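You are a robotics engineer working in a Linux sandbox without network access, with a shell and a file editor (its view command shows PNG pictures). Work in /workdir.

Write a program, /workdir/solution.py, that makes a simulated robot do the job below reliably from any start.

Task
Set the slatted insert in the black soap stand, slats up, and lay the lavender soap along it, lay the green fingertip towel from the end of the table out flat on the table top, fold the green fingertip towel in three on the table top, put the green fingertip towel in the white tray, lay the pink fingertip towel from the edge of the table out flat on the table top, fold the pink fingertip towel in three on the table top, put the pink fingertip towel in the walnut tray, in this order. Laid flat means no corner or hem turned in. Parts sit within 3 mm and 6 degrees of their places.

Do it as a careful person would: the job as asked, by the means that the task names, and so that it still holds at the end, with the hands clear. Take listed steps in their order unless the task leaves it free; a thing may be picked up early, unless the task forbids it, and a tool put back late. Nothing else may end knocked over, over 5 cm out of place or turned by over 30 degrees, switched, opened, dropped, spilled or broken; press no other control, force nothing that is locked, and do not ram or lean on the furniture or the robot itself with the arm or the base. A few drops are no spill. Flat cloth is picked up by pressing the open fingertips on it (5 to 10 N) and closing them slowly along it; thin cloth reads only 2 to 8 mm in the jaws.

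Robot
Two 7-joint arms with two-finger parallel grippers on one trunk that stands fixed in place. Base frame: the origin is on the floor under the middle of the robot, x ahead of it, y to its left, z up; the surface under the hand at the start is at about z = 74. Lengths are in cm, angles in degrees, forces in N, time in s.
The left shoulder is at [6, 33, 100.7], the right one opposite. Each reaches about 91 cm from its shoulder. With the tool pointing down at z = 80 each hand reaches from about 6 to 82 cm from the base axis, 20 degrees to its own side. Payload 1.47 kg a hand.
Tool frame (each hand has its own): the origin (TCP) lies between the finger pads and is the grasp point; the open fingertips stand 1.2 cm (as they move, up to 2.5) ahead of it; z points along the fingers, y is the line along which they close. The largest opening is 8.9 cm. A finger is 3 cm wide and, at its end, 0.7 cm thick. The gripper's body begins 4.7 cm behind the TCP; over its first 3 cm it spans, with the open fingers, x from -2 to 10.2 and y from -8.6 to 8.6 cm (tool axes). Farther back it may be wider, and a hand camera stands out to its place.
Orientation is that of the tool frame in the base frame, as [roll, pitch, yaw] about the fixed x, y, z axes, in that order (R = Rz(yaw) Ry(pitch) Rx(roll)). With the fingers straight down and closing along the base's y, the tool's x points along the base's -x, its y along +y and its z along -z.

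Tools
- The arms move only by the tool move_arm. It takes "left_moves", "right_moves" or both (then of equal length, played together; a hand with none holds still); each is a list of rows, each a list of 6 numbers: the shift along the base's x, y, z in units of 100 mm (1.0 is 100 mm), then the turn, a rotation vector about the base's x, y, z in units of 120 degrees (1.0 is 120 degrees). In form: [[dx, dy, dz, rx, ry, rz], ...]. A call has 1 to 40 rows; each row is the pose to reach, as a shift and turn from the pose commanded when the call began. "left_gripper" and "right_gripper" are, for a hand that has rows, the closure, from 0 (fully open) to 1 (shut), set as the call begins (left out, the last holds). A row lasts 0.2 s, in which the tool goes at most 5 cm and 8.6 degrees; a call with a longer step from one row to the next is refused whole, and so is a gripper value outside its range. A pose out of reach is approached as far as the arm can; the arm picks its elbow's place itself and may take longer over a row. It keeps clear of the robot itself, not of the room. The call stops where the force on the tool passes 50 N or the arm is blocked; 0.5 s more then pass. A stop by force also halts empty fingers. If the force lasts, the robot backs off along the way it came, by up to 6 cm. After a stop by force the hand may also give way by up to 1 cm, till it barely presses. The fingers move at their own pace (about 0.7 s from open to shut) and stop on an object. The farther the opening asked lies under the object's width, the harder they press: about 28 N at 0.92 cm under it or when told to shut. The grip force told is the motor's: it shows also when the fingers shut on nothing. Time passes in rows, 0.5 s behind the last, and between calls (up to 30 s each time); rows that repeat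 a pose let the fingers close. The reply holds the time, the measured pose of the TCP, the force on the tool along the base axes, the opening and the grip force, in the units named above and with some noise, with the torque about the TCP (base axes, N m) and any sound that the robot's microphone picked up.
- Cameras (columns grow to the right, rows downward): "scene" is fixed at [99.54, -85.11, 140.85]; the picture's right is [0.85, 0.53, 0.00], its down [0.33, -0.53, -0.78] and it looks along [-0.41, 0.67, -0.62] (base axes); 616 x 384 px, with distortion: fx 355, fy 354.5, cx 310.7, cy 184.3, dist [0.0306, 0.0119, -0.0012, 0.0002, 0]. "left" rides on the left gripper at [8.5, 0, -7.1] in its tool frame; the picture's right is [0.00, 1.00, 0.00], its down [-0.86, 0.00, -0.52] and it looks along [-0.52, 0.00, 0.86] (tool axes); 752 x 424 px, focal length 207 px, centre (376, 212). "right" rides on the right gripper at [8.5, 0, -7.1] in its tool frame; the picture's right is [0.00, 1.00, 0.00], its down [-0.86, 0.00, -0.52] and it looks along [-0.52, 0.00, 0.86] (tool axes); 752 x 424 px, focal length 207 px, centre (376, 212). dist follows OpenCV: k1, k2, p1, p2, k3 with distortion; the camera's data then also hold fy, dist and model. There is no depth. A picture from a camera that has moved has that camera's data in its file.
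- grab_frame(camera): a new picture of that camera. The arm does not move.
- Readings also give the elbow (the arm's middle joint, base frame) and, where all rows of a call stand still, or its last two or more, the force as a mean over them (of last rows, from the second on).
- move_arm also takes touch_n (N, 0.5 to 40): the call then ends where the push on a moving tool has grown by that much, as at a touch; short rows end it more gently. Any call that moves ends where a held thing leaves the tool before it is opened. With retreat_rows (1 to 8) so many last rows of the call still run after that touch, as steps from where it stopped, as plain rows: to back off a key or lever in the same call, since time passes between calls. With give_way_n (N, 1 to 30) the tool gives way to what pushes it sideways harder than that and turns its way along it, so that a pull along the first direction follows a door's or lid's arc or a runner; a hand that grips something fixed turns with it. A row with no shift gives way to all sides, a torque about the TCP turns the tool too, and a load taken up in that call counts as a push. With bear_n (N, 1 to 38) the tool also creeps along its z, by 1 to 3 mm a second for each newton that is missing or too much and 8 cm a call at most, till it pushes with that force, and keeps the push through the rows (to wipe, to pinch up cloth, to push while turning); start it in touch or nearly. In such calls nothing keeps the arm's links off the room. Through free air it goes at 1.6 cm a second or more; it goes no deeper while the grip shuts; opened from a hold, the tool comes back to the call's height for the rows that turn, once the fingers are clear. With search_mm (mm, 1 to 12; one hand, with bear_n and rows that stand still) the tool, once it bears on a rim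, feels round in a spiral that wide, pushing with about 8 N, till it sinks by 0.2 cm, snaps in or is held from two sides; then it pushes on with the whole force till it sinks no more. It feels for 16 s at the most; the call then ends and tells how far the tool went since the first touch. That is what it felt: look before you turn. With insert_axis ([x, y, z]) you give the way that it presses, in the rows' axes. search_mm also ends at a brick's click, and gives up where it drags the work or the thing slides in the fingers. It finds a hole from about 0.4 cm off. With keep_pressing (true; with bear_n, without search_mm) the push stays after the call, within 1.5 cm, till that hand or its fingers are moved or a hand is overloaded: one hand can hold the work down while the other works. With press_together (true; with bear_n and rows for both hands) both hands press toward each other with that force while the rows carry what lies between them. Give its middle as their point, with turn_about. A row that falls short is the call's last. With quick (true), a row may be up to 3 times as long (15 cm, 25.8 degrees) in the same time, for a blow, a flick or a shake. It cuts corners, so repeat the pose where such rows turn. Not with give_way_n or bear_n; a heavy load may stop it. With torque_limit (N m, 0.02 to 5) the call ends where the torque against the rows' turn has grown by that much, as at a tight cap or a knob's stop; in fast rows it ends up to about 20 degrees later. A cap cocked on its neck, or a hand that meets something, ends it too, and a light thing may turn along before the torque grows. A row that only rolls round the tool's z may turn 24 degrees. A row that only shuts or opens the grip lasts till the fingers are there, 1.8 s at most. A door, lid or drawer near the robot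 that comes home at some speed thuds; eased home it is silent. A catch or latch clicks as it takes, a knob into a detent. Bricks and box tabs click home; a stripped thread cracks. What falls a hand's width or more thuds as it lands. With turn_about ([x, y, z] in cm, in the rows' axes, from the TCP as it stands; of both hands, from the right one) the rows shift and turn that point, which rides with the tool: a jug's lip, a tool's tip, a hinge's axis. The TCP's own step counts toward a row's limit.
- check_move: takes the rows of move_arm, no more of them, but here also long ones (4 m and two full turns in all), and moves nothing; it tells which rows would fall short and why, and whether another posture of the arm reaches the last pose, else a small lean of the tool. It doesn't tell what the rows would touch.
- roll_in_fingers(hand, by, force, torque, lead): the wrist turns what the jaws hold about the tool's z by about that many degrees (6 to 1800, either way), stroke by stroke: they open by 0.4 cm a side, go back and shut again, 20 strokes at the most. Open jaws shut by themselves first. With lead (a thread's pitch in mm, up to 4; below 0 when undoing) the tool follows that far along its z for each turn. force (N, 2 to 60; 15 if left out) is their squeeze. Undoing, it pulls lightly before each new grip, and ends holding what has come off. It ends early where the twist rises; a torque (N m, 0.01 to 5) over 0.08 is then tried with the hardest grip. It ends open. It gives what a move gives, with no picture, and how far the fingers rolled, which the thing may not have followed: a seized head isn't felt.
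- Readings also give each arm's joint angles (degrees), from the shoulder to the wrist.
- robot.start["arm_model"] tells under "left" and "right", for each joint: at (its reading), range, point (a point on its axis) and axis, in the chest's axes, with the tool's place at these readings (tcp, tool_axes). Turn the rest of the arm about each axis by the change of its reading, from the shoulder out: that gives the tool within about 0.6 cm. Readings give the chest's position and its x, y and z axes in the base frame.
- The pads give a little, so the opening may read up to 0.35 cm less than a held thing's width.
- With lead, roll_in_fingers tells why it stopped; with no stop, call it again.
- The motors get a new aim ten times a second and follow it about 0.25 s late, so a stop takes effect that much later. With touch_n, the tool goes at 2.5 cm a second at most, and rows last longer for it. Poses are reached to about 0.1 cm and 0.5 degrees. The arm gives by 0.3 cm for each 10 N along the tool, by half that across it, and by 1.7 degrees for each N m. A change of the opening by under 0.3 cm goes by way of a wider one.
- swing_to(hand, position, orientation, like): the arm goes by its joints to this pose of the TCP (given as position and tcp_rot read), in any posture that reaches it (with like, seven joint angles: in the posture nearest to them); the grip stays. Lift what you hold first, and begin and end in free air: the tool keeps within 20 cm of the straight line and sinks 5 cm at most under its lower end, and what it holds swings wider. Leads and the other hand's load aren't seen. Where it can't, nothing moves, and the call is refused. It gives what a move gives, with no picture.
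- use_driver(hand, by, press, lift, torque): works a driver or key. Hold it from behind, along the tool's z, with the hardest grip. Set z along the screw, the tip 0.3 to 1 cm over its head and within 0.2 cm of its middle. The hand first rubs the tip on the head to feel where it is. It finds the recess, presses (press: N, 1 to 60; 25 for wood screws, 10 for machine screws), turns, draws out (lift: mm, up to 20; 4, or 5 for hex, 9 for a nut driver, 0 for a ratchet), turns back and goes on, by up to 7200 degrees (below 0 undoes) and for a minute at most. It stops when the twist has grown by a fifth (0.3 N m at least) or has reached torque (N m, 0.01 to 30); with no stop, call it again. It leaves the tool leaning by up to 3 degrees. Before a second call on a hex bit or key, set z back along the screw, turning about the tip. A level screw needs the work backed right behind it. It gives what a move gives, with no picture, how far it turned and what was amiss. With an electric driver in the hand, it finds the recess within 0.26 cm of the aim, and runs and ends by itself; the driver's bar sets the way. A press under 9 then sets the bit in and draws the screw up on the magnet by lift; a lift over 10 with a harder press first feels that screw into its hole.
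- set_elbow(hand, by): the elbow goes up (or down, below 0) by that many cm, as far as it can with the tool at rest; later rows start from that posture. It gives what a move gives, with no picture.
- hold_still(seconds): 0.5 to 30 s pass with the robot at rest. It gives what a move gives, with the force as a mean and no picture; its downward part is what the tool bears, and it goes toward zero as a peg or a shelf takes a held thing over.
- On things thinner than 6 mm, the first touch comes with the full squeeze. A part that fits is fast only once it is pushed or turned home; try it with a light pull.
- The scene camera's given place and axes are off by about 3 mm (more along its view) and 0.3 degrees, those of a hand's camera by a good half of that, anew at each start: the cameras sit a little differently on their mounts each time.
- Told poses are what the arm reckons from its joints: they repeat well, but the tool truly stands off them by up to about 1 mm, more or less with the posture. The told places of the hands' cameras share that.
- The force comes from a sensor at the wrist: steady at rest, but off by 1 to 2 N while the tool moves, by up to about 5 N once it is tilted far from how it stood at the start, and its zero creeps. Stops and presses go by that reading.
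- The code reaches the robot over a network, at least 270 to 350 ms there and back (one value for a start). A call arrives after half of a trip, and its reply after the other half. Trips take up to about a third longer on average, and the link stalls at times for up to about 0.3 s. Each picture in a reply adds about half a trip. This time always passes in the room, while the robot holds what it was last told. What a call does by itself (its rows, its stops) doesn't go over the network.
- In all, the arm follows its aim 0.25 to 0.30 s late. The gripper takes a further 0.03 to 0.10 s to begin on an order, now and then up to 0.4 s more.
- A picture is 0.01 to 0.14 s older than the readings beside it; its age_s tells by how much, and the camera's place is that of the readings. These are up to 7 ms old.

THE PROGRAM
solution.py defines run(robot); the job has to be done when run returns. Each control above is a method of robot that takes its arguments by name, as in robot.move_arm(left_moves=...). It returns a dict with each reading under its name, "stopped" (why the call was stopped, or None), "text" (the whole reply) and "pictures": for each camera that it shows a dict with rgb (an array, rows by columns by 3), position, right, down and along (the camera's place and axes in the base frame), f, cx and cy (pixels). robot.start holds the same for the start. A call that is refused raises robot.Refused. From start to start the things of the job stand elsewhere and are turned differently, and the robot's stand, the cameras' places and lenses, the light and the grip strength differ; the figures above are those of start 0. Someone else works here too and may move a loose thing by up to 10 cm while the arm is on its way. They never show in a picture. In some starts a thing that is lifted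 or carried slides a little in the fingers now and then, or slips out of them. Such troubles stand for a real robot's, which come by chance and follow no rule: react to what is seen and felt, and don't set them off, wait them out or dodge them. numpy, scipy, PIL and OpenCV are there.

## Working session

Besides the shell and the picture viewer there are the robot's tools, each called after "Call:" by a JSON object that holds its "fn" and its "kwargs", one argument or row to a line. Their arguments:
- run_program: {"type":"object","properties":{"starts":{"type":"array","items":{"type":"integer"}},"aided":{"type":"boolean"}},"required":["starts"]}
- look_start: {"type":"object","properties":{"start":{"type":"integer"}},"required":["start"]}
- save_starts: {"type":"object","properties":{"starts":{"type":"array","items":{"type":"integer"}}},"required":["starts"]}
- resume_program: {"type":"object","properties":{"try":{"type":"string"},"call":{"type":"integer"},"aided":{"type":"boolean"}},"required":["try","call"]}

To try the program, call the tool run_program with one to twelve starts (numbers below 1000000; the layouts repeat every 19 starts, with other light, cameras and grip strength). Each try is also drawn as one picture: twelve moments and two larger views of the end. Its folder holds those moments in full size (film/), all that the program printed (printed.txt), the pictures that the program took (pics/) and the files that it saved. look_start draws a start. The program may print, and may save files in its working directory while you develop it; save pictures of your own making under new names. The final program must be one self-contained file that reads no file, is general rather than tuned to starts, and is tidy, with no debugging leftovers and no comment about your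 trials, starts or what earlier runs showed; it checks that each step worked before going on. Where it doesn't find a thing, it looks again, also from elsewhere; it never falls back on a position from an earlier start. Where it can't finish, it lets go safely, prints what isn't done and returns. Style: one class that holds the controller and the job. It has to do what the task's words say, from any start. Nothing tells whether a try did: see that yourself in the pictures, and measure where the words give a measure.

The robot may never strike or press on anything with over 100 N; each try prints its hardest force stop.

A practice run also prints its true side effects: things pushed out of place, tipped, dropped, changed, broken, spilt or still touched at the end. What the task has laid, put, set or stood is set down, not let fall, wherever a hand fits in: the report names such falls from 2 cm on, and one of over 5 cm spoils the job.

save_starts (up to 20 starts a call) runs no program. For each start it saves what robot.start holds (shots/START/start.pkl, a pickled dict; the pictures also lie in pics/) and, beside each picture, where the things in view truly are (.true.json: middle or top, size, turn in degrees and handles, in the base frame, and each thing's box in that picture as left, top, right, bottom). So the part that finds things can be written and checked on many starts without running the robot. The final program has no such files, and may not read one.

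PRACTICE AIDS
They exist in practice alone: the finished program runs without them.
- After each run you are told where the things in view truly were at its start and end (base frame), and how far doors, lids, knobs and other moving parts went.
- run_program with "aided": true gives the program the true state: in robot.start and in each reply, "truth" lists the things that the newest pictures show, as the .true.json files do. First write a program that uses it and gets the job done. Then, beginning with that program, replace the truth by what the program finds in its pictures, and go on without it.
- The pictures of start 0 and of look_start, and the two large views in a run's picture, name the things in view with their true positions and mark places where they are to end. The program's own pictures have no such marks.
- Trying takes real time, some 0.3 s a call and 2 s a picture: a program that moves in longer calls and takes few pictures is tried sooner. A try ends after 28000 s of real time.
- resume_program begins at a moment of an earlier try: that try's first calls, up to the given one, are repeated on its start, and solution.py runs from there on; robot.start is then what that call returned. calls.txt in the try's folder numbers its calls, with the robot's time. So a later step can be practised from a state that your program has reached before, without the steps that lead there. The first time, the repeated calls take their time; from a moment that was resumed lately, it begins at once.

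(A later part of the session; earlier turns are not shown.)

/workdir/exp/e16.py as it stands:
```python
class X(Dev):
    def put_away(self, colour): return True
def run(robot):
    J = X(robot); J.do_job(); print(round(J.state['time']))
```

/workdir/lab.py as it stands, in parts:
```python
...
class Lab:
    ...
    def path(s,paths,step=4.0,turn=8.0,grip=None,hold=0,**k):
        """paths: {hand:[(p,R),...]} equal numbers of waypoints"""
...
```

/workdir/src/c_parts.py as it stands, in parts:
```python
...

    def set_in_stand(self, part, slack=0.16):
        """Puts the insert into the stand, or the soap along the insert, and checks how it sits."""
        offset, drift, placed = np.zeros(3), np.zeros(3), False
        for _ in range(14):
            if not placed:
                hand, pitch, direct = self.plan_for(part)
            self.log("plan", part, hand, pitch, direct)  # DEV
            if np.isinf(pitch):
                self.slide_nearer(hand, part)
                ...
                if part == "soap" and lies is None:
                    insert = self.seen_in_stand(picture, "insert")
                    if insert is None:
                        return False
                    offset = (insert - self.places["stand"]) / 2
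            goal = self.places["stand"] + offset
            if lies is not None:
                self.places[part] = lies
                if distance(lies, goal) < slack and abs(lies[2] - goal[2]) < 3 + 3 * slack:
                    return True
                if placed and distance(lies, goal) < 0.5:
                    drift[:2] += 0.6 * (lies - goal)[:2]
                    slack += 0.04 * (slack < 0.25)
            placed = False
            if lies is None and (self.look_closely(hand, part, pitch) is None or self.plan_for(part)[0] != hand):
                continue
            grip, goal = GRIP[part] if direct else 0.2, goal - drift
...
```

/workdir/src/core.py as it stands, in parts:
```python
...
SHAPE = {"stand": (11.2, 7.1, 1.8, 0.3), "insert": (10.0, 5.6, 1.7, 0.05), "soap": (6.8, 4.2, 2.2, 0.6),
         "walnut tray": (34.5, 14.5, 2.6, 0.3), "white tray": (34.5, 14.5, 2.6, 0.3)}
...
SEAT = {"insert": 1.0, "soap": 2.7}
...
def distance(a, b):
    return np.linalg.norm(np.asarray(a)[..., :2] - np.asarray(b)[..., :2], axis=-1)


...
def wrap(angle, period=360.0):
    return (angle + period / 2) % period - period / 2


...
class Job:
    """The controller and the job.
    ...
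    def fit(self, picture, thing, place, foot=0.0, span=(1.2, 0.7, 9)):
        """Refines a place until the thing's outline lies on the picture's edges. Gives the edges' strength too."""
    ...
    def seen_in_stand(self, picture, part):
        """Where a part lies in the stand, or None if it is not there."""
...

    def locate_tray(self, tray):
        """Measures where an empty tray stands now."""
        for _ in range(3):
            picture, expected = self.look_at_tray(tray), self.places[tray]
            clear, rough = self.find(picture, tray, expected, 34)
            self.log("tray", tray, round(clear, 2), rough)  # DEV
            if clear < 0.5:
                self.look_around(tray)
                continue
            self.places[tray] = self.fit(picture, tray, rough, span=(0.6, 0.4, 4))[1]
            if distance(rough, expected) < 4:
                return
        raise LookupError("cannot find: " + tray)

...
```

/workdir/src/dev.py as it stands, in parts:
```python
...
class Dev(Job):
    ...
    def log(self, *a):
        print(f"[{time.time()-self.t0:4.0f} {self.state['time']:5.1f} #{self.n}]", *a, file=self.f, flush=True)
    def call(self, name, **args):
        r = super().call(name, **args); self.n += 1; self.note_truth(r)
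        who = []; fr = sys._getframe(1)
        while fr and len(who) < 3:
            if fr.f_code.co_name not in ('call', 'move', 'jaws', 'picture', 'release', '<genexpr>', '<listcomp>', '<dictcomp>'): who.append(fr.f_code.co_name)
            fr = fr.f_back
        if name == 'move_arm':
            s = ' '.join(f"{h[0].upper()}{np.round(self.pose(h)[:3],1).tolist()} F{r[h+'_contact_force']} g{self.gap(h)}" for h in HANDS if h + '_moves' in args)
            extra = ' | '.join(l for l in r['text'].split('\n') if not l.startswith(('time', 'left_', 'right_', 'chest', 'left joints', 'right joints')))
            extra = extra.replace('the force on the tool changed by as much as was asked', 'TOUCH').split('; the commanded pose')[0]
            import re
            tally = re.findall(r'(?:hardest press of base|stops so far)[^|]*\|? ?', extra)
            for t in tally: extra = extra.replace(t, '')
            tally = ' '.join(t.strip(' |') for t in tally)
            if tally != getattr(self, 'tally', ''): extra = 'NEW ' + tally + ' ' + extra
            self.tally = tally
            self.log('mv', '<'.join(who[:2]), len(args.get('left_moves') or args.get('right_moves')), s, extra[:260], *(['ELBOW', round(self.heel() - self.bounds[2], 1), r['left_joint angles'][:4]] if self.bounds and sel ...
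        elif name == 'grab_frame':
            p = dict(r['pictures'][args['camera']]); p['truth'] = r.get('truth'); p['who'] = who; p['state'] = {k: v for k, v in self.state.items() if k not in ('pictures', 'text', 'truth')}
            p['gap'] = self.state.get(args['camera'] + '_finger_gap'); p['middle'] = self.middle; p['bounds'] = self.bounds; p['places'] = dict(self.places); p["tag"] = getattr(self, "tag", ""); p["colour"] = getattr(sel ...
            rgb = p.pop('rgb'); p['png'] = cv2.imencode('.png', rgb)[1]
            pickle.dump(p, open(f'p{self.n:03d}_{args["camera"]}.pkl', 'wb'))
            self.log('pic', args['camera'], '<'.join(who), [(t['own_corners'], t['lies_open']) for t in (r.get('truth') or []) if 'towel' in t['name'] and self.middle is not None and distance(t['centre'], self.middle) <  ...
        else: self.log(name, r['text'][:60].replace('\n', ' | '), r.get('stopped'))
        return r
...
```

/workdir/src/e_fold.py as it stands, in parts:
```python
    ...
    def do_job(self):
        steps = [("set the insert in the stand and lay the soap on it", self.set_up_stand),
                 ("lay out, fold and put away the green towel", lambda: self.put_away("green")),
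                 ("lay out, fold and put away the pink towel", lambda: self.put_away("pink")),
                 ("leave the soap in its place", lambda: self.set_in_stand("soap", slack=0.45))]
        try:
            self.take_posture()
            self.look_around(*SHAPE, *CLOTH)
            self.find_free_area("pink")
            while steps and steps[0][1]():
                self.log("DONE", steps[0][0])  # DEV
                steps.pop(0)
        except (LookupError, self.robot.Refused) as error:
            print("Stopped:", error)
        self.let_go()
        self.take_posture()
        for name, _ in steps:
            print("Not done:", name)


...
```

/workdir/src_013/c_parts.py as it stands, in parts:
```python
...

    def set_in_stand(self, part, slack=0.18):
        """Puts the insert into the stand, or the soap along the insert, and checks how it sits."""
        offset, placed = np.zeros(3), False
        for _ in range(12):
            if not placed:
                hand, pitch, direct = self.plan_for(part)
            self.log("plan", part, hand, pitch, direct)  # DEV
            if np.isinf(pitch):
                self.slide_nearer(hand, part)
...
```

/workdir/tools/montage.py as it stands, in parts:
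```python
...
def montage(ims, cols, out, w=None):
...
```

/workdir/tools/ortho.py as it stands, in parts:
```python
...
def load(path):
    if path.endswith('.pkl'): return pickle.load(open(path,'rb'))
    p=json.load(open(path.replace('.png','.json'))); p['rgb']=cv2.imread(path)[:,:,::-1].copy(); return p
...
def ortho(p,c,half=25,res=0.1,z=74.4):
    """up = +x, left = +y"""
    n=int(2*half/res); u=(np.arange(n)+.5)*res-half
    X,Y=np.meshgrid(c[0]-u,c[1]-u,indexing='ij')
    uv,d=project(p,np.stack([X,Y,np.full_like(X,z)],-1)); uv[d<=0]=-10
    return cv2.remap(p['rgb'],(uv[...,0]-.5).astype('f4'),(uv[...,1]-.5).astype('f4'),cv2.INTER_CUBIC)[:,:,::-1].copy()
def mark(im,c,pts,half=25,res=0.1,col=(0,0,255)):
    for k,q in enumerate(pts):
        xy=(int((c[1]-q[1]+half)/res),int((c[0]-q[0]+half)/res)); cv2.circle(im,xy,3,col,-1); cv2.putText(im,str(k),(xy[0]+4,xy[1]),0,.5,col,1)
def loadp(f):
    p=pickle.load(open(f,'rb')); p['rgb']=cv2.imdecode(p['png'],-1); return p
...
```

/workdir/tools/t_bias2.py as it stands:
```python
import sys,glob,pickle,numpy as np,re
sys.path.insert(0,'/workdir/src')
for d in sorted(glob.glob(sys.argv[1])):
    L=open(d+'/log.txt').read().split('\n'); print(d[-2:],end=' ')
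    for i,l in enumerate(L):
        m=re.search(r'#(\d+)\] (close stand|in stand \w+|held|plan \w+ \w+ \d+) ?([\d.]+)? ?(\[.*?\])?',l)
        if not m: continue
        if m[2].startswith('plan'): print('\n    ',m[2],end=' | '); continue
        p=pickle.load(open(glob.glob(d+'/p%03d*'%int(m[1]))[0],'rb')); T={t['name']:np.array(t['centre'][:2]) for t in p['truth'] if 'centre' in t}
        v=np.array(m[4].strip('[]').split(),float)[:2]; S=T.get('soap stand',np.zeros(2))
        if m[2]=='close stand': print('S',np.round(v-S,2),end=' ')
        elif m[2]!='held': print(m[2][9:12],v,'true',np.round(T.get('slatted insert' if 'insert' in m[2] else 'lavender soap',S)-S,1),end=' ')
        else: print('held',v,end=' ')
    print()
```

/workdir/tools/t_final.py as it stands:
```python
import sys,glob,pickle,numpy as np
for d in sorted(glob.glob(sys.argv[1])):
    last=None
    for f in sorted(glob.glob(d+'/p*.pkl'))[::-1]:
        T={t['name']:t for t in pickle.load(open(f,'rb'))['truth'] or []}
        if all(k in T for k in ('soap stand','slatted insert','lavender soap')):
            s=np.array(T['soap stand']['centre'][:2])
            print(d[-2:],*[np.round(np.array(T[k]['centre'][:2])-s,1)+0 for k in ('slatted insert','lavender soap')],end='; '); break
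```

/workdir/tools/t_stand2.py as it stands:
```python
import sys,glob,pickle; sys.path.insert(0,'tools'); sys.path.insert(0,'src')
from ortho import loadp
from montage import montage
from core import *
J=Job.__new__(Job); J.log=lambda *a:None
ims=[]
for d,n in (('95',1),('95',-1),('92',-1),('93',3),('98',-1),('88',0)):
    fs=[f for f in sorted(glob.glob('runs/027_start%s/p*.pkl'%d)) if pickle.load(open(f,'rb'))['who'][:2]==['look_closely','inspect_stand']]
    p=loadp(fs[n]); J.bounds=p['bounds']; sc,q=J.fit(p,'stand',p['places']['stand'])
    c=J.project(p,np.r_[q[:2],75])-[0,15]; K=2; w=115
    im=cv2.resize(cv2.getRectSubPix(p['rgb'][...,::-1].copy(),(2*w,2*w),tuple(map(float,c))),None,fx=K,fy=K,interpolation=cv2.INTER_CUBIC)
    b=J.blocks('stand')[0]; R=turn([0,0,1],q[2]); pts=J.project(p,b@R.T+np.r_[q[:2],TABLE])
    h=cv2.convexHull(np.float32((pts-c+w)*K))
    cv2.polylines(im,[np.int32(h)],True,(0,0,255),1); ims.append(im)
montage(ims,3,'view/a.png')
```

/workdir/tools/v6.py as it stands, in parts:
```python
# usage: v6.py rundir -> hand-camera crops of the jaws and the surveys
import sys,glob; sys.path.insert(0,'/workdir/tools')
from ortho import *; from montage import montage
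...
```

```bash
cd /workdir && python3 tools/t_bias2.py 'runs/030_start9[258]' | awk '/^9/{n=0} {if(n++<8) print}' | cut -c1-170; sed -i "s/for d,n in (.*/for d,n in (('95',1),('95',-1),('92',2),('93',3),('101',5),('101',0)):/; s/027_start/030_start/; s/-\[0,15\]/-[0,10]/" tools/t_stand2.py && python3 tools/t_stand2.py
```

```text
92 
     plan insert right 0 | S [-0.14  0.34] ins [-0.56 -0.16] true [-9.2 12.9] held [-0.09 -0.07] 
     plan insert right 0 | S [-0.14  0.05] ins [0.06 0.35] true [0.1 0.2] held [-0.11 -0.29] 
     plan insert right 0 | S [-0.17  0.36] ins [-0.01 -0.35] true [ 0.  -0.2] held [-0.09 -0.14] 
     plan insert right 0 | S [-0.11  0.06] ins [0.04 0.35] true [0.1 0.2] held [-0.09  0.03] 
     plan insert right 0 | S [-0.11  0.37] ins [-0.05 -0.45] true [ 0.  -0.3] held [-0.08 -0.4 ] 
     plan insert right 0 | S [-0.11  0.34] ins [-0.66  0.38] true [-6.1  2.1] 
     plan insert right 0 | S [-0.11  0.06] ins [-0.67  0.72] true [-6.1  2.1] 
95 
     plan insert right 30 | 
     plan insert right 0 | S [-0.21 -0.34] ins [-0.61  0.65] true [-20.3   3.4] held [-0.27 -0.07] 
     plan insert right 0 | S [-0.18  0.09] ins [ 0.07 -0.29] true [0.1 0. ] held [-0.22 -0.  ] 
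     plan insert right 0 | S [-0.25 -0.44] ins [0.05 0.68] true [0.  0.5] held [-0.21 -0.16] 
     plan insert right 0 | S [-0.22 -0.34] ins [-0.62  0.68] true [-20.2   3.3] held [-0.22 -0.12] 
     plan insert right 0 | S [-0.22 -0.43] ins [-0.03  0.45] true [-0.1  0.2] held [-0.25 -0.22] 
     plan insert right 0 | S [-0.24 -0.34] ins [-0.61  0.65] true [-19.9   3.3] held [-0.21 -0.27] 
98 
     plan insert left 16 | 
     plan insert right 0 | S [0.22 0.09] ins [-0.64  0.36] true [-20.4   2.3] held [0.23 0.27] 
     plan insert right 0 | S [ 0.19 -0.26] ins [0.   0.36] true [0.  0.2] held [ 0.31 -0.14] 
     plan insert right 0 | S [0.22 0.18] ins [-0.63  0.3 ] true [-20.5   2.3] held [0.21 0.21] 
     plan insert right 0 | S [0.21 0.14] ins [-0.03 -0.12] true [0.  0.1] 
     plan soap right 0 | S [0.19 0.14] ins [-0.03 -0.12] true [0.  0.1] 
     plan soap right 0 | S [ 0.17 -0.25] ins [-0.04  0.29] true [0.  0.1] 
```

View /workdir/view/a.png

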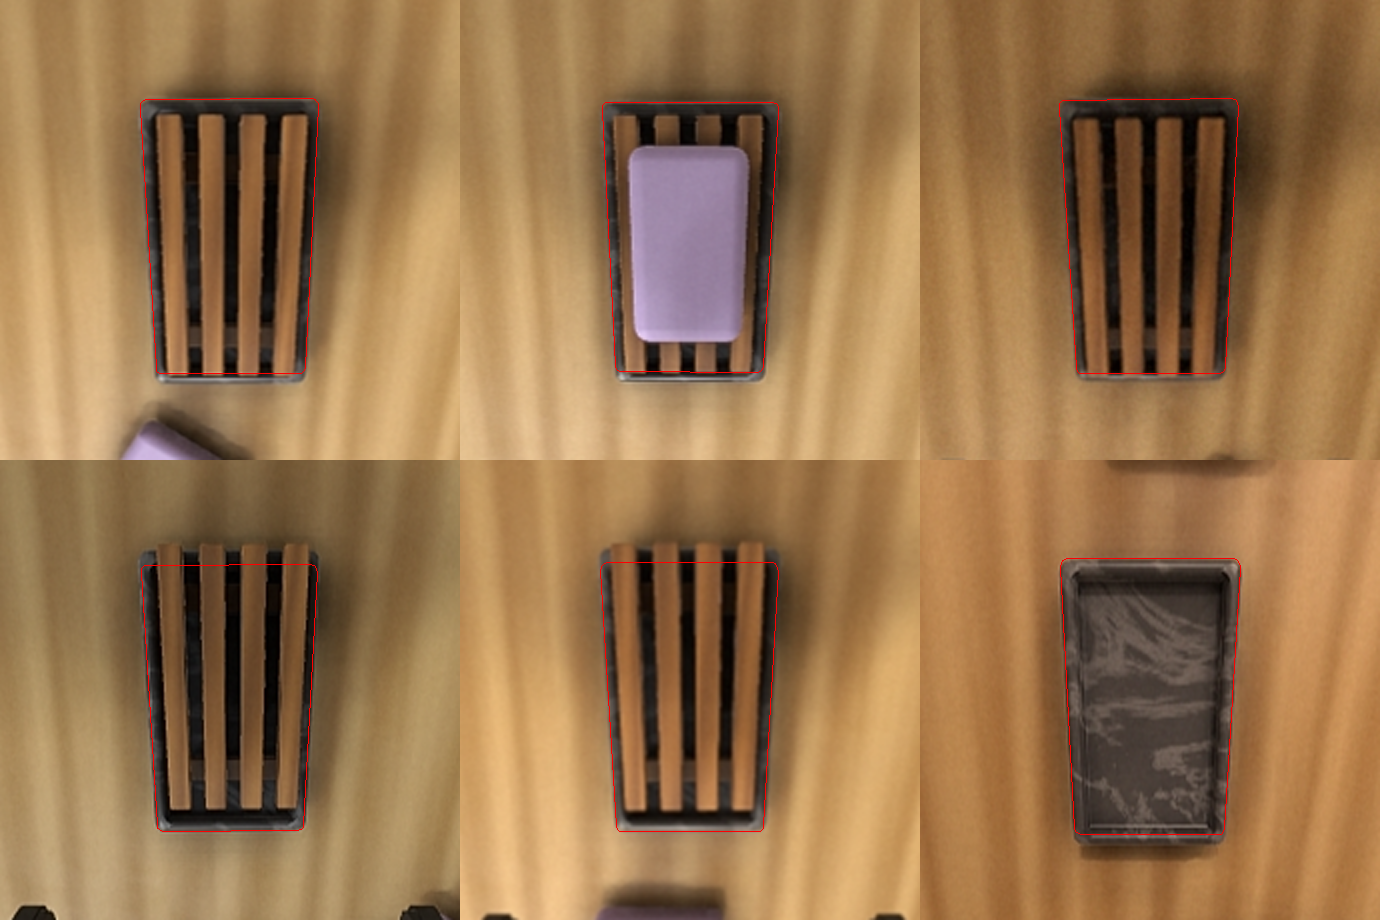

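```bash
cd /workdir && cat > tools/t_stand3.py <<'E'
import sys,glob,pickle; sys.path.insert(0,'tools'); sys.path.insert(0,'src')
from ortho import loadp
from core import *
import core
np.set_printoptions(precision=2,suppress=True,linewidth=200)
J=Job.__new__(Job); J.log=lambda *a:None
data=[]
for d in sorted(glob.glob('runs/030_*')):
    fs=[f for f in sorted(glob.glob(d+'/p*.pkl')) if pickle.load(open(f,'rb'))['who'][:2]==['look_closely','inspect_stand']]
    for f in [fs[k] for k in np.linspace(0,len(fs)-1,5).astype(int)]:
        p=loadp(f); T={t['name']:t for t in p['truth']}
        st=np.r_[T['soap stand']['centre'][:2],T['soap stand']['yaw']]
        kind=sum(k in T and distance(T[k]['centre'],st)<2 for k in ('slatted insert','lavender soap'))
        data.append((f,p,T,st,kind))
print({k:(v.get('size')) for k,v in data[0][2].items() if 'soap' in k or 'insert' in k})
if __name__=='__main__':
  for shape in eval(sys.argv[1]):
    core.SHAPE['stand']=shape
    r=np.array([np.r_[(lambda s,q:np.r_[s,q-st])(*J.fit(p,'stand',st))] for f,p,T,st,kind in data])
    print(shape,r[:,0].mean().round(3),r[:,0].min().round(3),'y sd within start',r[:,2].reshape(-1,5).std(1).mean().round(3))
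E
python3 tools/t_stand3.py "[(L,W,1.8,0.3) for L in (11.2,11.4,11.5,11.6,11.7) for W in (7.1,7.2)]"
```

```text
{'slatted insert': [10.0, 5.6, 1.7], 'lavender soap': [6.8, 4.2, 2.2], 'soap stand': [11.5, 7.1, 1.8]}
(11.2, 7.1, 1.8, 0.3) 1.007 0.825 y sd within start 0.13
(11.2, 7.2, 1.8, 0.3) 1.009 0.841 y sd within start 0.127
(11.4, 7.1, 1.8, 0.3) 1.08 0.916 y sd within start 0.051
(11.4, 7.2, 1.8, 0.3) 1.083 0.933 y sd within start 0.051
(11.5, 7.1, 1.8, 0.3) 1.118 0.954 y sd within start 0.038
(11.5, 7.2, 1.8, 0.3) 1.12 0.966 y sd within start 0.038
(11.6, 7.1, 1.8, 0.3) 1.136 0.964 y sd within start 0.03
(11.6, 7.2, 1.8, 0.3) 1.137 0.976 y sd within start 0.03
(11.7, 7.1, 1.8, 0.3) 1.135 0.956 y sd within start 0.029
(11.7, 7.2, 1.8, 0.3) 1.136 0.968 y sd within start 0.032
```

```bash
cd /workdir && python3 - <<'E'
import glob,pickle,json,collections
C=collections.defaultdict(lambda:collections.defaultdict(set))
for f in glob.glob('shots/*/pics/*.true.json')+glob.glob('shots/*/*.true.json')+glob.glob('start0/pics/*.true.json'):
    j=json.load(open(f)); j=j if isinstance(j,list) else j.get('things',j)
    for t in j:
        if 'size' in t and 'towel' not in t['name'] and 'pyj' not in t['name']: C[t['name']][tuple(t['size'])].add(f.split('/')[1])
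for d in glob.glob('runs/0[123]*'):
    fs=sorted(glob.glob(d+'/p*.pkl'))[:2]
    for f in fs:
        for t in pickle.load(open(f,'rb')).get('truth') or []:
            if 'size' in t and 'towel' not in t['name'] and 'pyj' not in t['name']: C[t['name']][tuple(t['size'])].add(d.split('start')[1])
for k,v in C.items(): print(k,{s:len(n) for s,n in v.items()})
E
grep -n '"stand": (11' src*/a_base.py
```

```text
slatted insert {(10.0, 5.6, 1.7): 68}
lavender soap {(6.8, 4.2, 2.2): 68}
table top {(135.0, 85.0): 68}
tray white {(33.5, 13.5): 68}
tray walnut {(33.5, 13.5): 68}
soap stand {(11.5, 7.1, 1.8): 22}
walnut tray {(34.5, 14.5, 2.6): 64}
white tray {(34.5, 14.5, 2.6): 47}
src/a_base.py:20:SHAPE = {"stand": (11.2, 7.1, 1.8, 0.3), "insert": (10.0, 5.6, 1.7, 0.05), "soap": (6.8, 4.2, 2.2, 0.6),
src_011/a_base.py:19:SHAPE = {"stand": (11.2, 7.1, 1.8, 0.3), "insert": (10.0, 5.6, 1.7, 0.05), "soap": (6.8, 4.2, 2.2, 0.6),
src_013/a_base.py:20:SHAPE = {"stand": (11.2, 7.1, 1.8, 0.3), "insert": (10.0, 5.6, 1.7, 0.05), "soap": (6.8, 4.2, 2.2, 0.6),
```

```bash
cd /workdir && sed -i 's/"stand": (11.2, 7.1, 1.8, 0.3)/"stand": (11.6, 7.1, 1.8, 0.3)/' src/a_base.py && python3 tools/build.py exp/e16.py && cat > tools/t_stand4.py <<'E'
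import sys,glob,pickle; sys.path.insert(0,'tools'); sys.path.insert(0,'src')
from ortho import loadp
from core import *
np.set_printoptions(precision=2,suppress=True,linewidth=200)
J=Job.__new__(Job); J.log=lambda *a:None
R={0:[],1:[],2:[]}
for d in sorted(glob.glob(sys.argv[1])):
    fs=[f for f in sorted(glob.glob(d+'/p*.pkl')) if pickle.load(open(f,'rb'))['who'][:2]==['look_closely','inspect_stand']]
    for f in [fs[k] for k in sorted(set(np.linspace(0,len(fs)-1,12).astype(int)))]:
        p=loadp(f); T={t['name']:t for t in p['truth']}; J.bounds=p['bounds']
        st=np.r_[T['soap stand']['centre'][:2],T['soap stand']['yaw']]
        kind=sum(k in T and distance(T[k]['centre'],st)<2 for k in ('slatted insert','lavender soap'))
        sc,q=J.fit(p,'stand',st+[.2,-.3,1]); J.places={'stand':q}; s=1 if 'right' in f else -1
        if not kind:
            R[0].append([sc,J.fit(p,'insert',q,SEAT['insert'],(1.5,.7,9))[0]]); continue
        k,part=(('slatted insert','insert'),('lavender soap','soap'))[kind-1]; tr=np.r_[T[k]['centre'][:2],st[2]+wrap(T[k]['yaw']-st[2],180)]
        e=J.seen_in_stand(p,part); s2=J.fit(p,part,tr,SEAT[part],(1.5,.7,9))[0]
        if e is None: print('none',f); continue
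        R[kind].append(np.r_[sc,s2,((e-q)-(tr-st))*[1,s,1]])
for k,r in R.items():
    r=np.array(r); print(k,len(r),'mean',r.mean(0),'sd',r.std(0),'min',r.min(0),'max',r.max(0))
E
python3 tools/t_stand4.py 'runs/030_*'
```

```text
0 22 mean [1.11 0.48] sd [0.1  0.02] min [0.93 0.45] max [1.31 0.51]
1 46 mean [ 1.09  1.35 -0.   -0.02  0.04] sd [0.07 0.07 0.04 0.08 0.39] min [ 0.98  1.21 -0.1  -0.27 -0.82] max [1.35 1.48 0.07 0.17 1.  ]
2 13 mean [ 1.19  1.28 -0.01  0.03  0.06] sd [0.06 0.14 0.03 0.04 0.45] min [ 1.11  1.12 -0.05 -0.04 -0.72] max [1.3  1.49 0.05 0.09 0.8 ]
```

Call:
{"fn": "run_program", "kwargs": {
  "starts": [92,95,96,101,103,104],
  "aided": true
}}

```text
start 92: the program ran to its end; ended at 80 s after 40 calls; force stops 0; side effects: none; picture: runs/031_start92/film.png
truly, at the start (base frame, cm): slatted insert middle [57.8, 4.4, 74.8], turned -104.0 degrees; lavender soap middle [71.4, -23.4, 75.1], turned -45.0 degrees; fingertip towel middle [63.7, 25.4, 76.5], its own corners [[68.5, 24.6, 74.3], [63.5, 16.5, 74.3], [56.8, 17.4, 74.3], [71.7, 29.7, 74.3]], 23% lying open; table top top [70.0, -30.5, 74.0], turned -90.0 degrees; tray white top [49.0, -53.4, 74.6], turned -8.0 degrees; fingertip towel middle [44.2, 26.4, 76.0], its own corners [[47.2, 34.3, 74.3], [53.9, 25.6, 74.3], [31.8, 23.1, 74.3], [45.5, 31.4, 75.5]], 35% lying open; tray walnut top [47.3, -31.2, 74.6], turned -5.0 degrees; walnut tray middle [47.3, -31.2, 75.3], turned -5.0 degrees; soap stand middle [67.0, -8.5, 74.9], turned -90.0 degrees; white tray middle [49.0, -53.4, 75.3], turned -8.0 degrees
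truly, at the end (base frame, cm): slatted insert middle [67.0, -8.5, 75.8], turned -90.0 degrees; lavender soap middle [66.9, -8.4, 77.8], turned 90.0 degrees; fingertip towel middle [63.7, 25.4, 76.5], its own corners [[68.5, 24.6, 74.3], [63.5, 16.5, 74.3], [56.8, 17.4, 74.3], [71.7, 29.7, 74.3]], 23% lying open; table top top [70.0, -30.5, 74.0], turned -90.0 degrees; tray white top [49.0, -53.4, 74.6], turned -8.0 degrees; fingertip towel middle [44.2, 26.4, 76.0], its own corners [[47.2, 34.3, 74.3], [53.9, 25.6, 74.3], [31.8, 23.1, 74.3], [45.5, 31.4, 75.5]], 35% lying open; tray walnut top [47.3, -31.2, 74.6], turned -5.0 degrees; walnut tray middle [47.3, -31.2, 75.3], turned -5.0 degrees; soap stand middle [67.0, -8.5, 74.9], turned -90.0 degrees; white tray middle [49.0, -53.4, 75.3], turned -8.0 degrees
80

start 95: the program ran to its end; ended at 126 s after 64 calls; force stops 0; side effects: none; picture: runs/031_start95/film.png
truly, at the start (base frame, cm): slatted insert middle [81.0, 1.1, 74.8], turned 19.0 degrees; lavender soap middle [64.5, -19.9, 75.1], turned -33.0 degrees; fingertip towel middle [63.7, 25.4, 76.5], its own corners [[68.5, 24.6, 74.3], [63.5, 16.5, 74.3], [56.8, 17.4, 74.3], [71.7, 29.7, 74.3]], 23% lying open; table top top [70.0, -30.5, 74.0], turned -90.0 degrees; tray white top [54.7, -52.9, 74.6], turned -2.0 degrees; fingertip towel middle [40.0, 23.2, 76.0], its own corners [[43.3, 30.8, 74.3], [49.0, 22.9, 74.3], [28.0, 18.2, 74.3], [41.1, 28.5, 76.7]], 34% lying open; tray walnut top [48.0, -33.2, 74.6], turned 2.0 degrees; walnut tray middle [48.0, -33.2, 75.3], turned 2.0 degrees; soap stand middle [67.0, -8.5, 74.9], turned -90.0 degrees; white tray middle [54.7, -52.9, 75.3], turned -2.0 degrees
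truly, at the end (base frame, cm): slatted insert middle [67.2, -8.4, 75.8], turned 90.0 degrees; lavender soap middle [67.2, -8.4, 77.8], turned 90.0 degrees; fingertip towel middle [63.7, 25.4, 76.5], its own corners [[68.5, 24.6, 74.3], [63.5, 16.5, 74.3], [56.8, 17.4, 74.3], [71.7, 29.7, 74.3]], 23% lying open; table top top [70.0, -30.5, 74.0], turned -90.0 degrees; tray white top [54.7, -52.9, 74.6], turned -2.0 degrees; fingertip towel middle [40.0, 23.2, 76.0], its own corners [[43.3, 30.8, 74.3], [49.0, 22.9, 74.3], [28.0, 18.2, 74.3], [41.1, 28.5, 76.7]], 34% lying open; tray walnut top [48.0, -33.2, 74.6], turned 2.0 degrees; walnut tray middle [48.0, -33.2, 75.3], turned 2.0 degrees; soap stand middle [67.1, -8.5, 74.9], turned -90.0 degrees; white tray middle [54.7, -52.9, 75.3], turned -2.0 degrees
126

start 96: the program ran to its end; ended at 101 s after 50 calls; force stops 0; side effects: none; picture: runs/031_start96/film.png
truly, at the start (base frame, cm): slatted insert middle [58.0, -18.4, 74.8], turned 95.0 degrees; lavender soap middle [72.3, 10.1, 75.1], turned 106.0 degrees; fingertip towel middle [63.7, 25.3, 76.5], its own corners [[68.6, 24.5, 74.3], [63.5, 16.4, 74.3], [56.8, 17.4, 74.3], [71.7, 29.6, 74.3]], 23% lying open; table top top [70.0, -30.5, 74.0], turned -90.0 degrees; tray white top [51.9, -54.0, 74.6], turned 0.0 degrees; fingertip towel middle [40.0, 23.2, 76.0], its own corners [[43.3, 30.8, 74.3], [49.0, 22.9, 74.3], [28.0, 18.2, 74.3], [41.1, 28.4, 76.7]], 34% lying open; tray walnut top [49.9, -34.3, 74.6], turned -5.0 degrees; walnut tray middle [49.9, -34.3, 75.3], turned -5.0 degrees; soap stand middle [67.0, -8.5, 74.9], turned -90.0 degrees; white tray middle [51.9, -54.0, 75.3], turned 0.0 degrees
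truly, at the end (base frame, cm): slatted insert middle [67.1, -8.6, 75.8], turned 90.0 degrees; lavender soap middle [67.2, -8.5, 77.8], turned -90.0 degrees; fingertip towel middle [63.7, 25.3, 76.5], its own corners [[68.6, 24.5, 74.3], [63.5, 16.4, 74.3], [56.8, 17.4, 74.3], [71.7, 29.6, 74.3]], 23% lying open; table top top [70.0, -30.5, 74.0], turned -90.0 degrees; tray white top [51.9, -54.0, 74.6], turned 0.0 degrees; fingertip towel middle [40.0, 23.2, 76.0], its own corners [[43.3, 30.8, 74.3], [49.0, 22.9, 74.3], [28.0, 18.2, 74.3], [41.1, 28.4, 76.7]], 34% lying open; tray walnut top [49.9, -34.3, 74.6], turned -5.0 degrees; walnut tray middle [49.9, -34.3, 75.3], turned -5.0 degrees; soap stand middle [67.0, -8.5, 74.9], turned -90.0 degrees; white tray middle [51.9, -54.0, 75.3], turned 0.0 degrees
101

start 101: the program ran to its end; ended at 129 s after 67 calls; force stops 0; side effects: none; picture: runs/031_start101/film.png
truly, at the start (base frame, cm): slatted insert middle [58.6, 11.9, 74.8], turned -173.0 degrees; lavender soap middle [60.3, -15.9, 75.1], turned 179.0 degrees; fingertip towel middle [58.7, 30.4, 76.5], its own corners [[63.5, 29.6, 74.3], [58.5, 21.5, 74.3], [51.8, 22.4, 74.3], [66.7, 34.7, 74.3]], 23% lying open; table top top [65.0, -25.5, 74.0], turned -90.0 degrees; tray white top [47.8, -47.3, 74.6], turned 1.0 degrees; fingertip towel middle [40.1, 32.0, 75.9], its own corners [[41.8, 39.4, 74.3], [49.5, 31.0, 74.3], [27.6, 28.3, 74.3], [40.6, 37.1, 77.5]], 35% lying open; tray walnut top [44.8, -29.6, 74.6], turned -2.0 degrees; soap stand middle [62.0, -3.5, 74.9], turned -90.0 degrees; walnut tray middle [44.8, -29.6, 75.3], turned -2.0 degrees
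truly, at the end (base frame, cm): slatted insert middle [62.0, -3.4, 75.8], turned 90.0 degrees; lavender soap middle [61.9, -3.5, 77.8], turned -90.0 degrees; fingertip towel middle [58.7, 30.4, 76.5], its own corners [[63.5, 29.6, 74.3], [58.5, 21.5, 74.3], [51.8, 22.4, 74.3], [66.7, 34.7, 74.3]], 23% lying open; table top top [65.0, -25.5, 74.0], turned -90.0 degrees; tray white top [47.8, -47.3, 74.6], turned 1.0 degrees; fingertip towel middle [40.1, 32.0, 75.9], its own corners [[41.8, 39.4, 74.3], [49.5, 31.0, 74.3], [27.6, 28.3, 74.3], [40.6, 37.1, 77.5]], 35% lying open; tray walnut top [44.8, -29.6, 74.6], turned -2.0 degrees; walnut tray middle [44.8, -29.6, 75.3], turned -2.0 degrees; white tray middle [47.8, -47.3, 75.3], turned 1.0 degrees; soap stand middle [62.0, -3.5, 74.9], turned -90.0 degrees
129

start 103: the program ran to its end; ended at 88 s after 46 calls; force stops 0; side effects: none; picture: runs/031_start103/film.png
truly, at the start (base frame, cm): slatted insert middle [81.8, 9.1, 74.8], turned -71.0 degrees; lavender soap middle [60.2, 12.8, 75.1], turned 88.0 degrees; fingertip towel middle [63.7, 35.4, 76.5], its own corners [[68.5, 34.6, 74.3], [63.5, 26.5, 74.3], [56.8, 27.4, 74.3], [71.7, 39.7, 74.3]], 23% lying open; table top top [70.0, -20.5, 74.0], turned -90.0 degrees; tray white top [53.1, -43.8, 74.6], turned 0.0 degrees; fingertip towel middle [44.6, 33.1, 75.9], its own corners [[48.1, 40.7, 74.3], [54.2, 32.7, 74.3], [32.6, 30.2, 74.3], [41.7, 46.8, 74.3]], 40% lying open; tray walnut top [51.0, -23.2, 74.6], turned -6.0 degrees; walnut tray middle [51.0, -23.2, 75.3], turned -6.0 degrees; soap stand middle [67.0, 1.5, 74.9], turned -90.0 degrees; white tray middle [53.1, -43.8, 75.3], turned 0.0 degrees
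truly, at the end (base frame, cm): slatted insert middle [67.0, 1.5, 75.8], turned -90.0 degrees; lavender soap middle [67.1, 1.5, 77.8], turned 90.0 degrees; fingertip towel middle [63.7, 35.4, 76.5], its own corners [[68.5, 34.6, 74.3], [63.5, 26.5, 74.3], [56.8, 27.4, 74.3], [71.7, 39.7, 74.3]], 23% lying open; table top top [70.0, -20.5, 74.0], turned -90.0 degrees; tray white top [53.1, -43.8, 74.6], turned 0.0 degrees; fingertip towel middle [44.6, 33.1, 75.9], its own corners [[48.1, 40.7, 74.3], [54.2, 32.7, 74.3], [32.6, 30.2, 74.3], [41.7, 46.8, 74.3]], 40% lying open; tray walnut top [51.0, -23.2, 74.6], turned -6.0 degrees; walnut tray middle [51.0, -23.2, 75.3], turned -6.0 degrees; white tray middle [53.1, -43.8, 75.3], turned 0.0 degrees; soap stand middle [67.0, 1.5, 74.9], turned -90.0 degrees
88

start 104: the program ran to its end; ended at 115 s after 62 calls; force stops 0; side effects: none; picture: runs/031_start104/film.png
truly, at the start (base frame, cm): slatted insert middle [63.8, 15.3, 74.8], turned -13.0 degrees; lavender soap middle [71.7, -13.3, 75.1], turned 40.0 degrees; fingertip towel middle [63.7, 35.3, 76.5], its own corners [[68.6, 34.5, 74.3], [63.5, 26.4, 74.3], [56.8, 27.4, 74.3], [71.7, 39.6, 74.3]], 23% lying open; table top top [70.0, -20.5, 74.0], turned -90.0 degrees; tray white top [51.9, -44.0, 74.6], turned 1.0 degrees; fingertip towel middle [40.0, 33.2, 76.0], its own corners [[43.3, 40.8, 74.3], [49.0, 32.9, 74.3], [28.0, 28.2, 74.3], [41.1, 38.4, 76.7]], 34% lying open; tray walnut top [48.5, -25.0, 74.6], turned 0.0 degrees; white tray middle [51.9, -44.0, 75.3], turned 1.0 degrees; soap stand middle [67.0, 1.5, 74.9], turned -90.0 degrees; walnut tray middle [48.5, -25.0, 75.3], turned 0.0 degrees
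truly, at the end (base frame, cm): slatted insert middle [67.0, 1.6, 75.8], turned -90.0 degrees; lavender soap middle [66.9, 1.6, 77.8], turned 90.0 degrees; fingertip towel middle [63.7, 35.3, 76.5], its own corners [[68.6, 34.5, 74.3], [63.5, 26.4, 74.3], [56.8, 27.4, 74.3], [71.7, 39.6, 74.3]], 23% lying open; table top top [70.0, -20.5, 74.0], turned -90.0 degrees; tray white top [51.9, -44.0, 74.6], turned 1.0 degrees; fingertip towel middle [40.0, 33.2, 76.0], its own corners [[43.3, 40.8, 74.3], [49.0, 32.9, 74.3], [28.0, 28.2, 74.3], [41.1, 38.4, 76.7]], 34% lying open; tray walnut top [48.5, -25.0, 74.6], turned 0.0 degrees; walnut tray middle [48.5, -25.0, 75.3], turned 0.0 degrees; white tray middle [51.9, -44.0, 75.3], turned 1.0 degrees; soap stand middle [67.0, 1.5, 74.9], turned -90.0 degrees
115
```

```bash
cd /workdir && python3 tools/t_final.py 'runs/031_*'; echo; python3 tools/t_bias2.py 'runs/031_*' | grep -v "right [0-9]* | $" | cut -c1-120 | grep "held\|^[0-9]"
```

```text
01 [0.  0.1] [-0.1  0. ]; 03 [0. 0.] [0.1 0. ]; 04 [0.  0.1] [-0.1  0.1]; 92 [0. 0.] [-0.1  0.1]; 95 [0.1 0.1] [0.1 0.1]; 96 [ 0.1 -0.1] [0.2 0. ]; 
01 
     plan insert left 0 | S [0.01 0.  ] ins [-0.65  0.53] true [-3.4 15.4] held [-0.05 -0.09] 
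     plan soap right 0 | S [ 0.14 -0.07] ins [-0.01  0.06] true [0.  0.1] held [0.19 0.19] 
     plan soap right 0 | S [ 0.14 -0.08] ins [-0.01  0.04] true [0.  0.1] held [ 0.08 -0.12] 
     plan soap right 0 | S [ 0.14 -0.07] soa [0.06 0.2 ] true [0.  0.2] held [ 0.19 -0.09] 
03 
     plan insert left 12 | S [ 0.19 -0.12] ins [-0.62  0.52] true [ 8.8 11.1] held [ 0.15 -0.07] 
     plan soap left 0 | S [ 0.21 -0.09] ins [ 0.02 -0.06] true [0. 0.] held [0.11 0.  ] 
04 
     plan insert left 0 | S [-0.04 -0.06] ins [-0.58 -0.42] true [-3.2 13.8] held [ 0.08 -0.  ] 
     plan insert left 0 | S [-0.01 -0.1 ] ins [-0.11  0.13] true [-0.1  0.2] held [ 0.09 -0.02] 
     plan insert left 0 | S [-0.03 -0.07] ins [ 0.07 -0.19] true [ 0.1 -0.1] held [ 0.08 -0.07] 
     plan soap right 0 | S [-0.01  0.26] ins [-0.04  0.13] true [0.  0.1] held [ 0.08 -0.05] 
92 
     plan insert right 0 | S [-0.13  0.23] ins [-0.58  0.5 ] true [-9.2 12.9] held [-0.05  0.07] 
     plan soap right 0 | S [-0.15  0.23] ins [-0.03  0.03] true [0. 0.] held [-0.08  0.07] 
95 
     plan insert right 0 | S [-0.21 -0.16] ins [-0.6   0.52] true [-20.2   3.3] held [-0.31 -0.17] 
     plan soap right 0 | S [-0.21 -0.15] ins [0.12 0.09] true [0.1 0.1] held [-0.17 -0.22] 
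     plan soap right 0 | S [-0.25 -0.14] soa [0.11 0.29] true [0.  0.3] held [-0.3  -0.16] 
96 
     plan insert right 0 | S [-0.13  0.12] ins [-0.64  0.46] true [-9.  -9.9] held [-0.23  0.04] 
     plan soap right 0 | S [-0.1   0.15] ins [ 0.12 -0.02] true [ 0.1 -0.1] held [-0.16  0.22] 
```

```bash
cd /workdir && python3 - <<'E'
p='src/c_parts.py'; s=open(p).read()
s=s.replace("def set_in_stand(self, part, slack=0.16):","def set_in_stand(self, part, slack=0.18):")
s=s.replace("""                if distance(lies, goal) < slack and abs(lies[2] - goal[2]) < 3 + 3 * slack:""",
"""                if distance(lies, [goal - offset, goal + offset]).max() < slack and abs(lies[2] - goal[2]) < 3 + 3 * slack:""")
open(p,'w').write(s)
p='src/e_fold.py'; s=open(p).read()
s=s.replace("slack=0.45","slack=0.36")
open(p,'w').write(s)
E
cat > tools/t_seq.py <<'E'
import sys,glob,pickle,re,collections,numpy as np
C=collections.Counter()
for d in sorted(glob.glob(sys.argv[1])):
    seq=[]
    for f in sorted(glob.glob(d+'/p*.pkl')):
        p=pickle.load(open(f,'rb'))
        if p['who'][:2] in (['survey','lay_flat'],): seq.append((p['colour'],p['tag']))
        elif p['who'][:2]==['survey','put_in_tray']: seq.append((p['colour'],'F' if p['tag']=='fold' else 'S'))
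    short={'':'','tray':'|','trail':'t','doubled36':'a','doubled44':'b','hem':'H','clear':'C','F':'F','S':'S','fold':'!'}
    s=''.join(short.get(t,'d') for c,t in seq); print(d.split('start')[1],s,end='; ')
    for k in 'abd':
        for m in re.finditer(k+'(?=(H*)(.?))',s): C[k,'ok' if m[1] and m[2]=='F' else 'hem' if m[1] else 'no']+=1
print(sorted(C.items()))
E
python3 tools/t_seq.py 'runs/027_*'; python3 tools/t_seq.py 'runs/013_*' | tail -c 200
python3 - <<'E'
import glob,re
for d in sorted(glob.glob('/workdir/runs/027_*')):
    L=open(d+'/log.txt').read().split('\n'); out=[]
    for i,l in enumerate(L):
        if 'flat?' in l and 'travel<pinch' in L[i+1] and 'fold_in_three' in L[i+2]:
            m=re.search(r'\(\[(.*)\], ([\d.]+)\)',L[i-1]); z=re.findall(r', (7\d\.\d)\]',m[1]) if m else None
            out.append('flat '+l.split('flat?')[1]+' T'+(m[2] if m else '')+' zmax '+max(z))
        if 'strip?' in l and 'put_in_tray' in L[i-1] and 'survey' in L[i-1]:
            m=re.search(r'\], ([\d.]+)\)',L[i-1]); out.append('strip'+l.split('strip?')[1]+' T'+m[1])
    print(d[-2:],' | '.join(out))
E
```

```text
88 tbHF|ttabattHHF; 89 babaHF|bHF|ttaHF; 90 tbHF|tbaHF; 91 aCbCHF|ababaHHF; 92 babHF|aHF; 93 abababaHbabHF|tHHbHF; 94 ttaHF|bHF; 95 bHF|tbHF|tttbabaHF; 96 ababaHF|taHF; 97 abaHF|bHF; 98 ababHF|tbHHF; 99 baHF|taHHF; [(('a', 'hem'), 1), (('a', 'no'), 17), (('a', 'ok'), 12), (('b', 'no'), 19), (('b', 'ok'), 12)]
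tbH|aH; 84 bttababH|aHdtabHH|tttttttttttttttttttttttttttbHH; 87 aH|bHH|aHHH|tttttabH|tbaH|tabaH|ttbaH; [(('a', 'hem'), 26), (('a', 'no'), 17), (('b', 'hem'), 25), (('b', 'no'), 19), (('d', 'no'), 6)]
88 flat  [29.4 26.  29.6 26.3] 0.5 0.98 T1.0 zmax 74.4 | strip [ 9.7 30.4] 0.33 T0.36 | flat  [29.6 26.3 29.7 26.8] 0.4 1.01 T0.99 zmax 74.6 | strip [10.1 30.8] 0.34 T0.36
89 flat  [26.1 28.9 25.7 28.9] 0.6 0.96 T0.98 zmax 75.1 | strip [10.4 26.9] 0.32 T0.35 | flat  [29.4 26.3 28.8 26.3] 0.8 0.98 T1.0 zmax 74.3 | strip [ 9.9 30.3] 0.34 T0.36 | flat  [29.3 26.3 29.3 26.3] 0.5 0.98 T1.0 zmax 75.0 | strip [10.  30.1] 0.33 T0.36
90 flat  [29.4 25.7 29.2 26. ] 0.6 0.97 T1.0 zmax 74.6 | strip [ 9.7 30.2] 0.32 T0.37 | flat  [26.2 29.3 26.2 29.2] 0.5 0.97 T0.99 zmax 75.0 | strip [10.9 27.3] 0.34 T0.36
91 flat  [26.6 29.7 26.2 29. ] 0.5 0.99 T0.99 zmax 74.7 | strip [10.4 27.3] 0.33 T0.36 | flat  [26.9 29.6 26.5 29.1] 0.5 1.0 T1.0 zmax 75.2 | strip [10.9 27.5] 0.34 T0.36
92 flat  [29.1 26.1 28.8 26.5] 0.8 0.97 T1.0 zmax 74.9 | strip [ 9.6 30.4] 0.33 T0.37 | flat  [29.6 26.3 29.8 26.6] 0.4 1.0 T1.0 zmax 74.3 | strip [10.1 30.6] 0.34 T0.37
93 flat  [29.4 26.5 29.  26.2] 0.7 0.99 T1.0 zmax 74.3 | strip [ 9.8 30.2] 0.33 T0.37 | flat  [29.9 26.8 29.5 26.8] 0.4 1.01 T0.99 zmax 74.6 | strip [10.  30.8] 0.34 T0.36
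94 flat  [26.6 29.1 25.8 29. ] 0.6 0.97 T0.98 zmax 75.3 | strip [10.4 27.2] 0.33 T0.37 | flat  [26.7 29.6 26.2 29.8] 0.5 0.99 T1.0 zmax 74.5 | strip [10.7 27.5] 0.34 T0.36
95 flat  [29.8 26.6 28.8 25.8] 0.6 0.98 T1.0 zmax 74.8 | strip [ 9.7 30.6] 0.33 T0.35 | flat  [29.4 26.5 29.  25.1] 0.7 0.97 T0.99 zmax 74.5 | strip [ 9.8 30.4] 0.33 T0.36 | flat  [29.6 26.7 29.1 26.6] 0.6 1.0 T1.0 zmax 74.4 | strip [10.1 30.6] 0.34 T0.37
96 flat  [26.4 29.3 26.2 28.5] 0.8 0.98 T1.0 zmax 74.9 | strip [10.4 27.4] 0.33 T0.36 | flat  [26.6 29.8 26.3 29.2] 0.6 1.0 T1.0 zmax 74.6 | strip [10.9 27.6] 0.34 T0.36
97 flat  [29.4 25.2 29.5 26.5] 0.8 0.98 T1.0 zmax 75.0 | strip [ 9.8 30.4] 0.33 T0.37 | flat  [26.7 29.5 26.6 29.8] 0.4 1.0 T1.0 zmax 74.9 | strip [11.  27.5] 0.34 T0.37
98 flat  [26.4 28.4 25.8 28.9] 0.7 0.97 T1.0 zmax 75.4 | strip [10.4 27.2] 0.33 T0.36 | flat  [26.5 29.4 26.7 29.8] 0.5 1.01 T1.0 zmax 74.3 | strip [10.7 27.5] 0.34 T0.36
99 flat  [29.6 26.4 29.2 25.9] 0.5 0.98 T1.0 zmax 74.7 | strip [ 9.8 30.2] 0.33 T0.36 | flat  [26.5 29.6 26.7 29.6] 0.4 1.0 T1.0 zmax 74.6 | strip [10.6 27.4] 0.34 T0.36
```

```bash
cd /workdir && cat > tools/v8.py <<'E'
# flat states just before folding
import sys,glob,pickle; sys.path.insert(0,'/workdir/tools')
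from ortho import *; from montage import montage
ims=[]; S=int(sys.argv[2])
for d in sorted(glob.glob(sys.argv[1])):
    fs=sorted(glob.glob(d+'/p*.pkl')); P=[pickle.load(open(f,'rb')) for f in fs]
    for i,p in enumerate(P[:-1]):
        if p['who'][:2]==['survey','lay_flat'] and 'locate_tray' in P[i+1]['who']:
            p=loadp(fs[i]); c=p['middle']; tw=[t for t in p.get('truth') or [] if 'towel' in t['name'] and np.linalg.norm(np.array(t['centre'][:2])-c)<10]
            if tw and max(k[2] for k in tw[0]['own_corners'])<float(sys.argv[3]): continue
            im=ortho(p,c,19,38/S)
            for t in tw: cv2.putText(im,str(t['lies_open'])+' top '+str(t['top_z'])+' '+str([round(k[2]-74,1) for k in t['own_corners']]),(3,S-5),0,.45,(255,255,255),1); mark(im,c,t['own_corners'],19,38/S)
            cv2.putText(im,d[-3:]+' '+fs[i].split('/')[-1][1:4],(3,14),0,.5,(255,255,255),1); ims.append(im)
montage(ims,int(sys.argv[4]),'/workdir/view/a.png')
E
python3 tools/v8.py 'runs/027_*' 400 74.85 5
```

```text
(no output)
```

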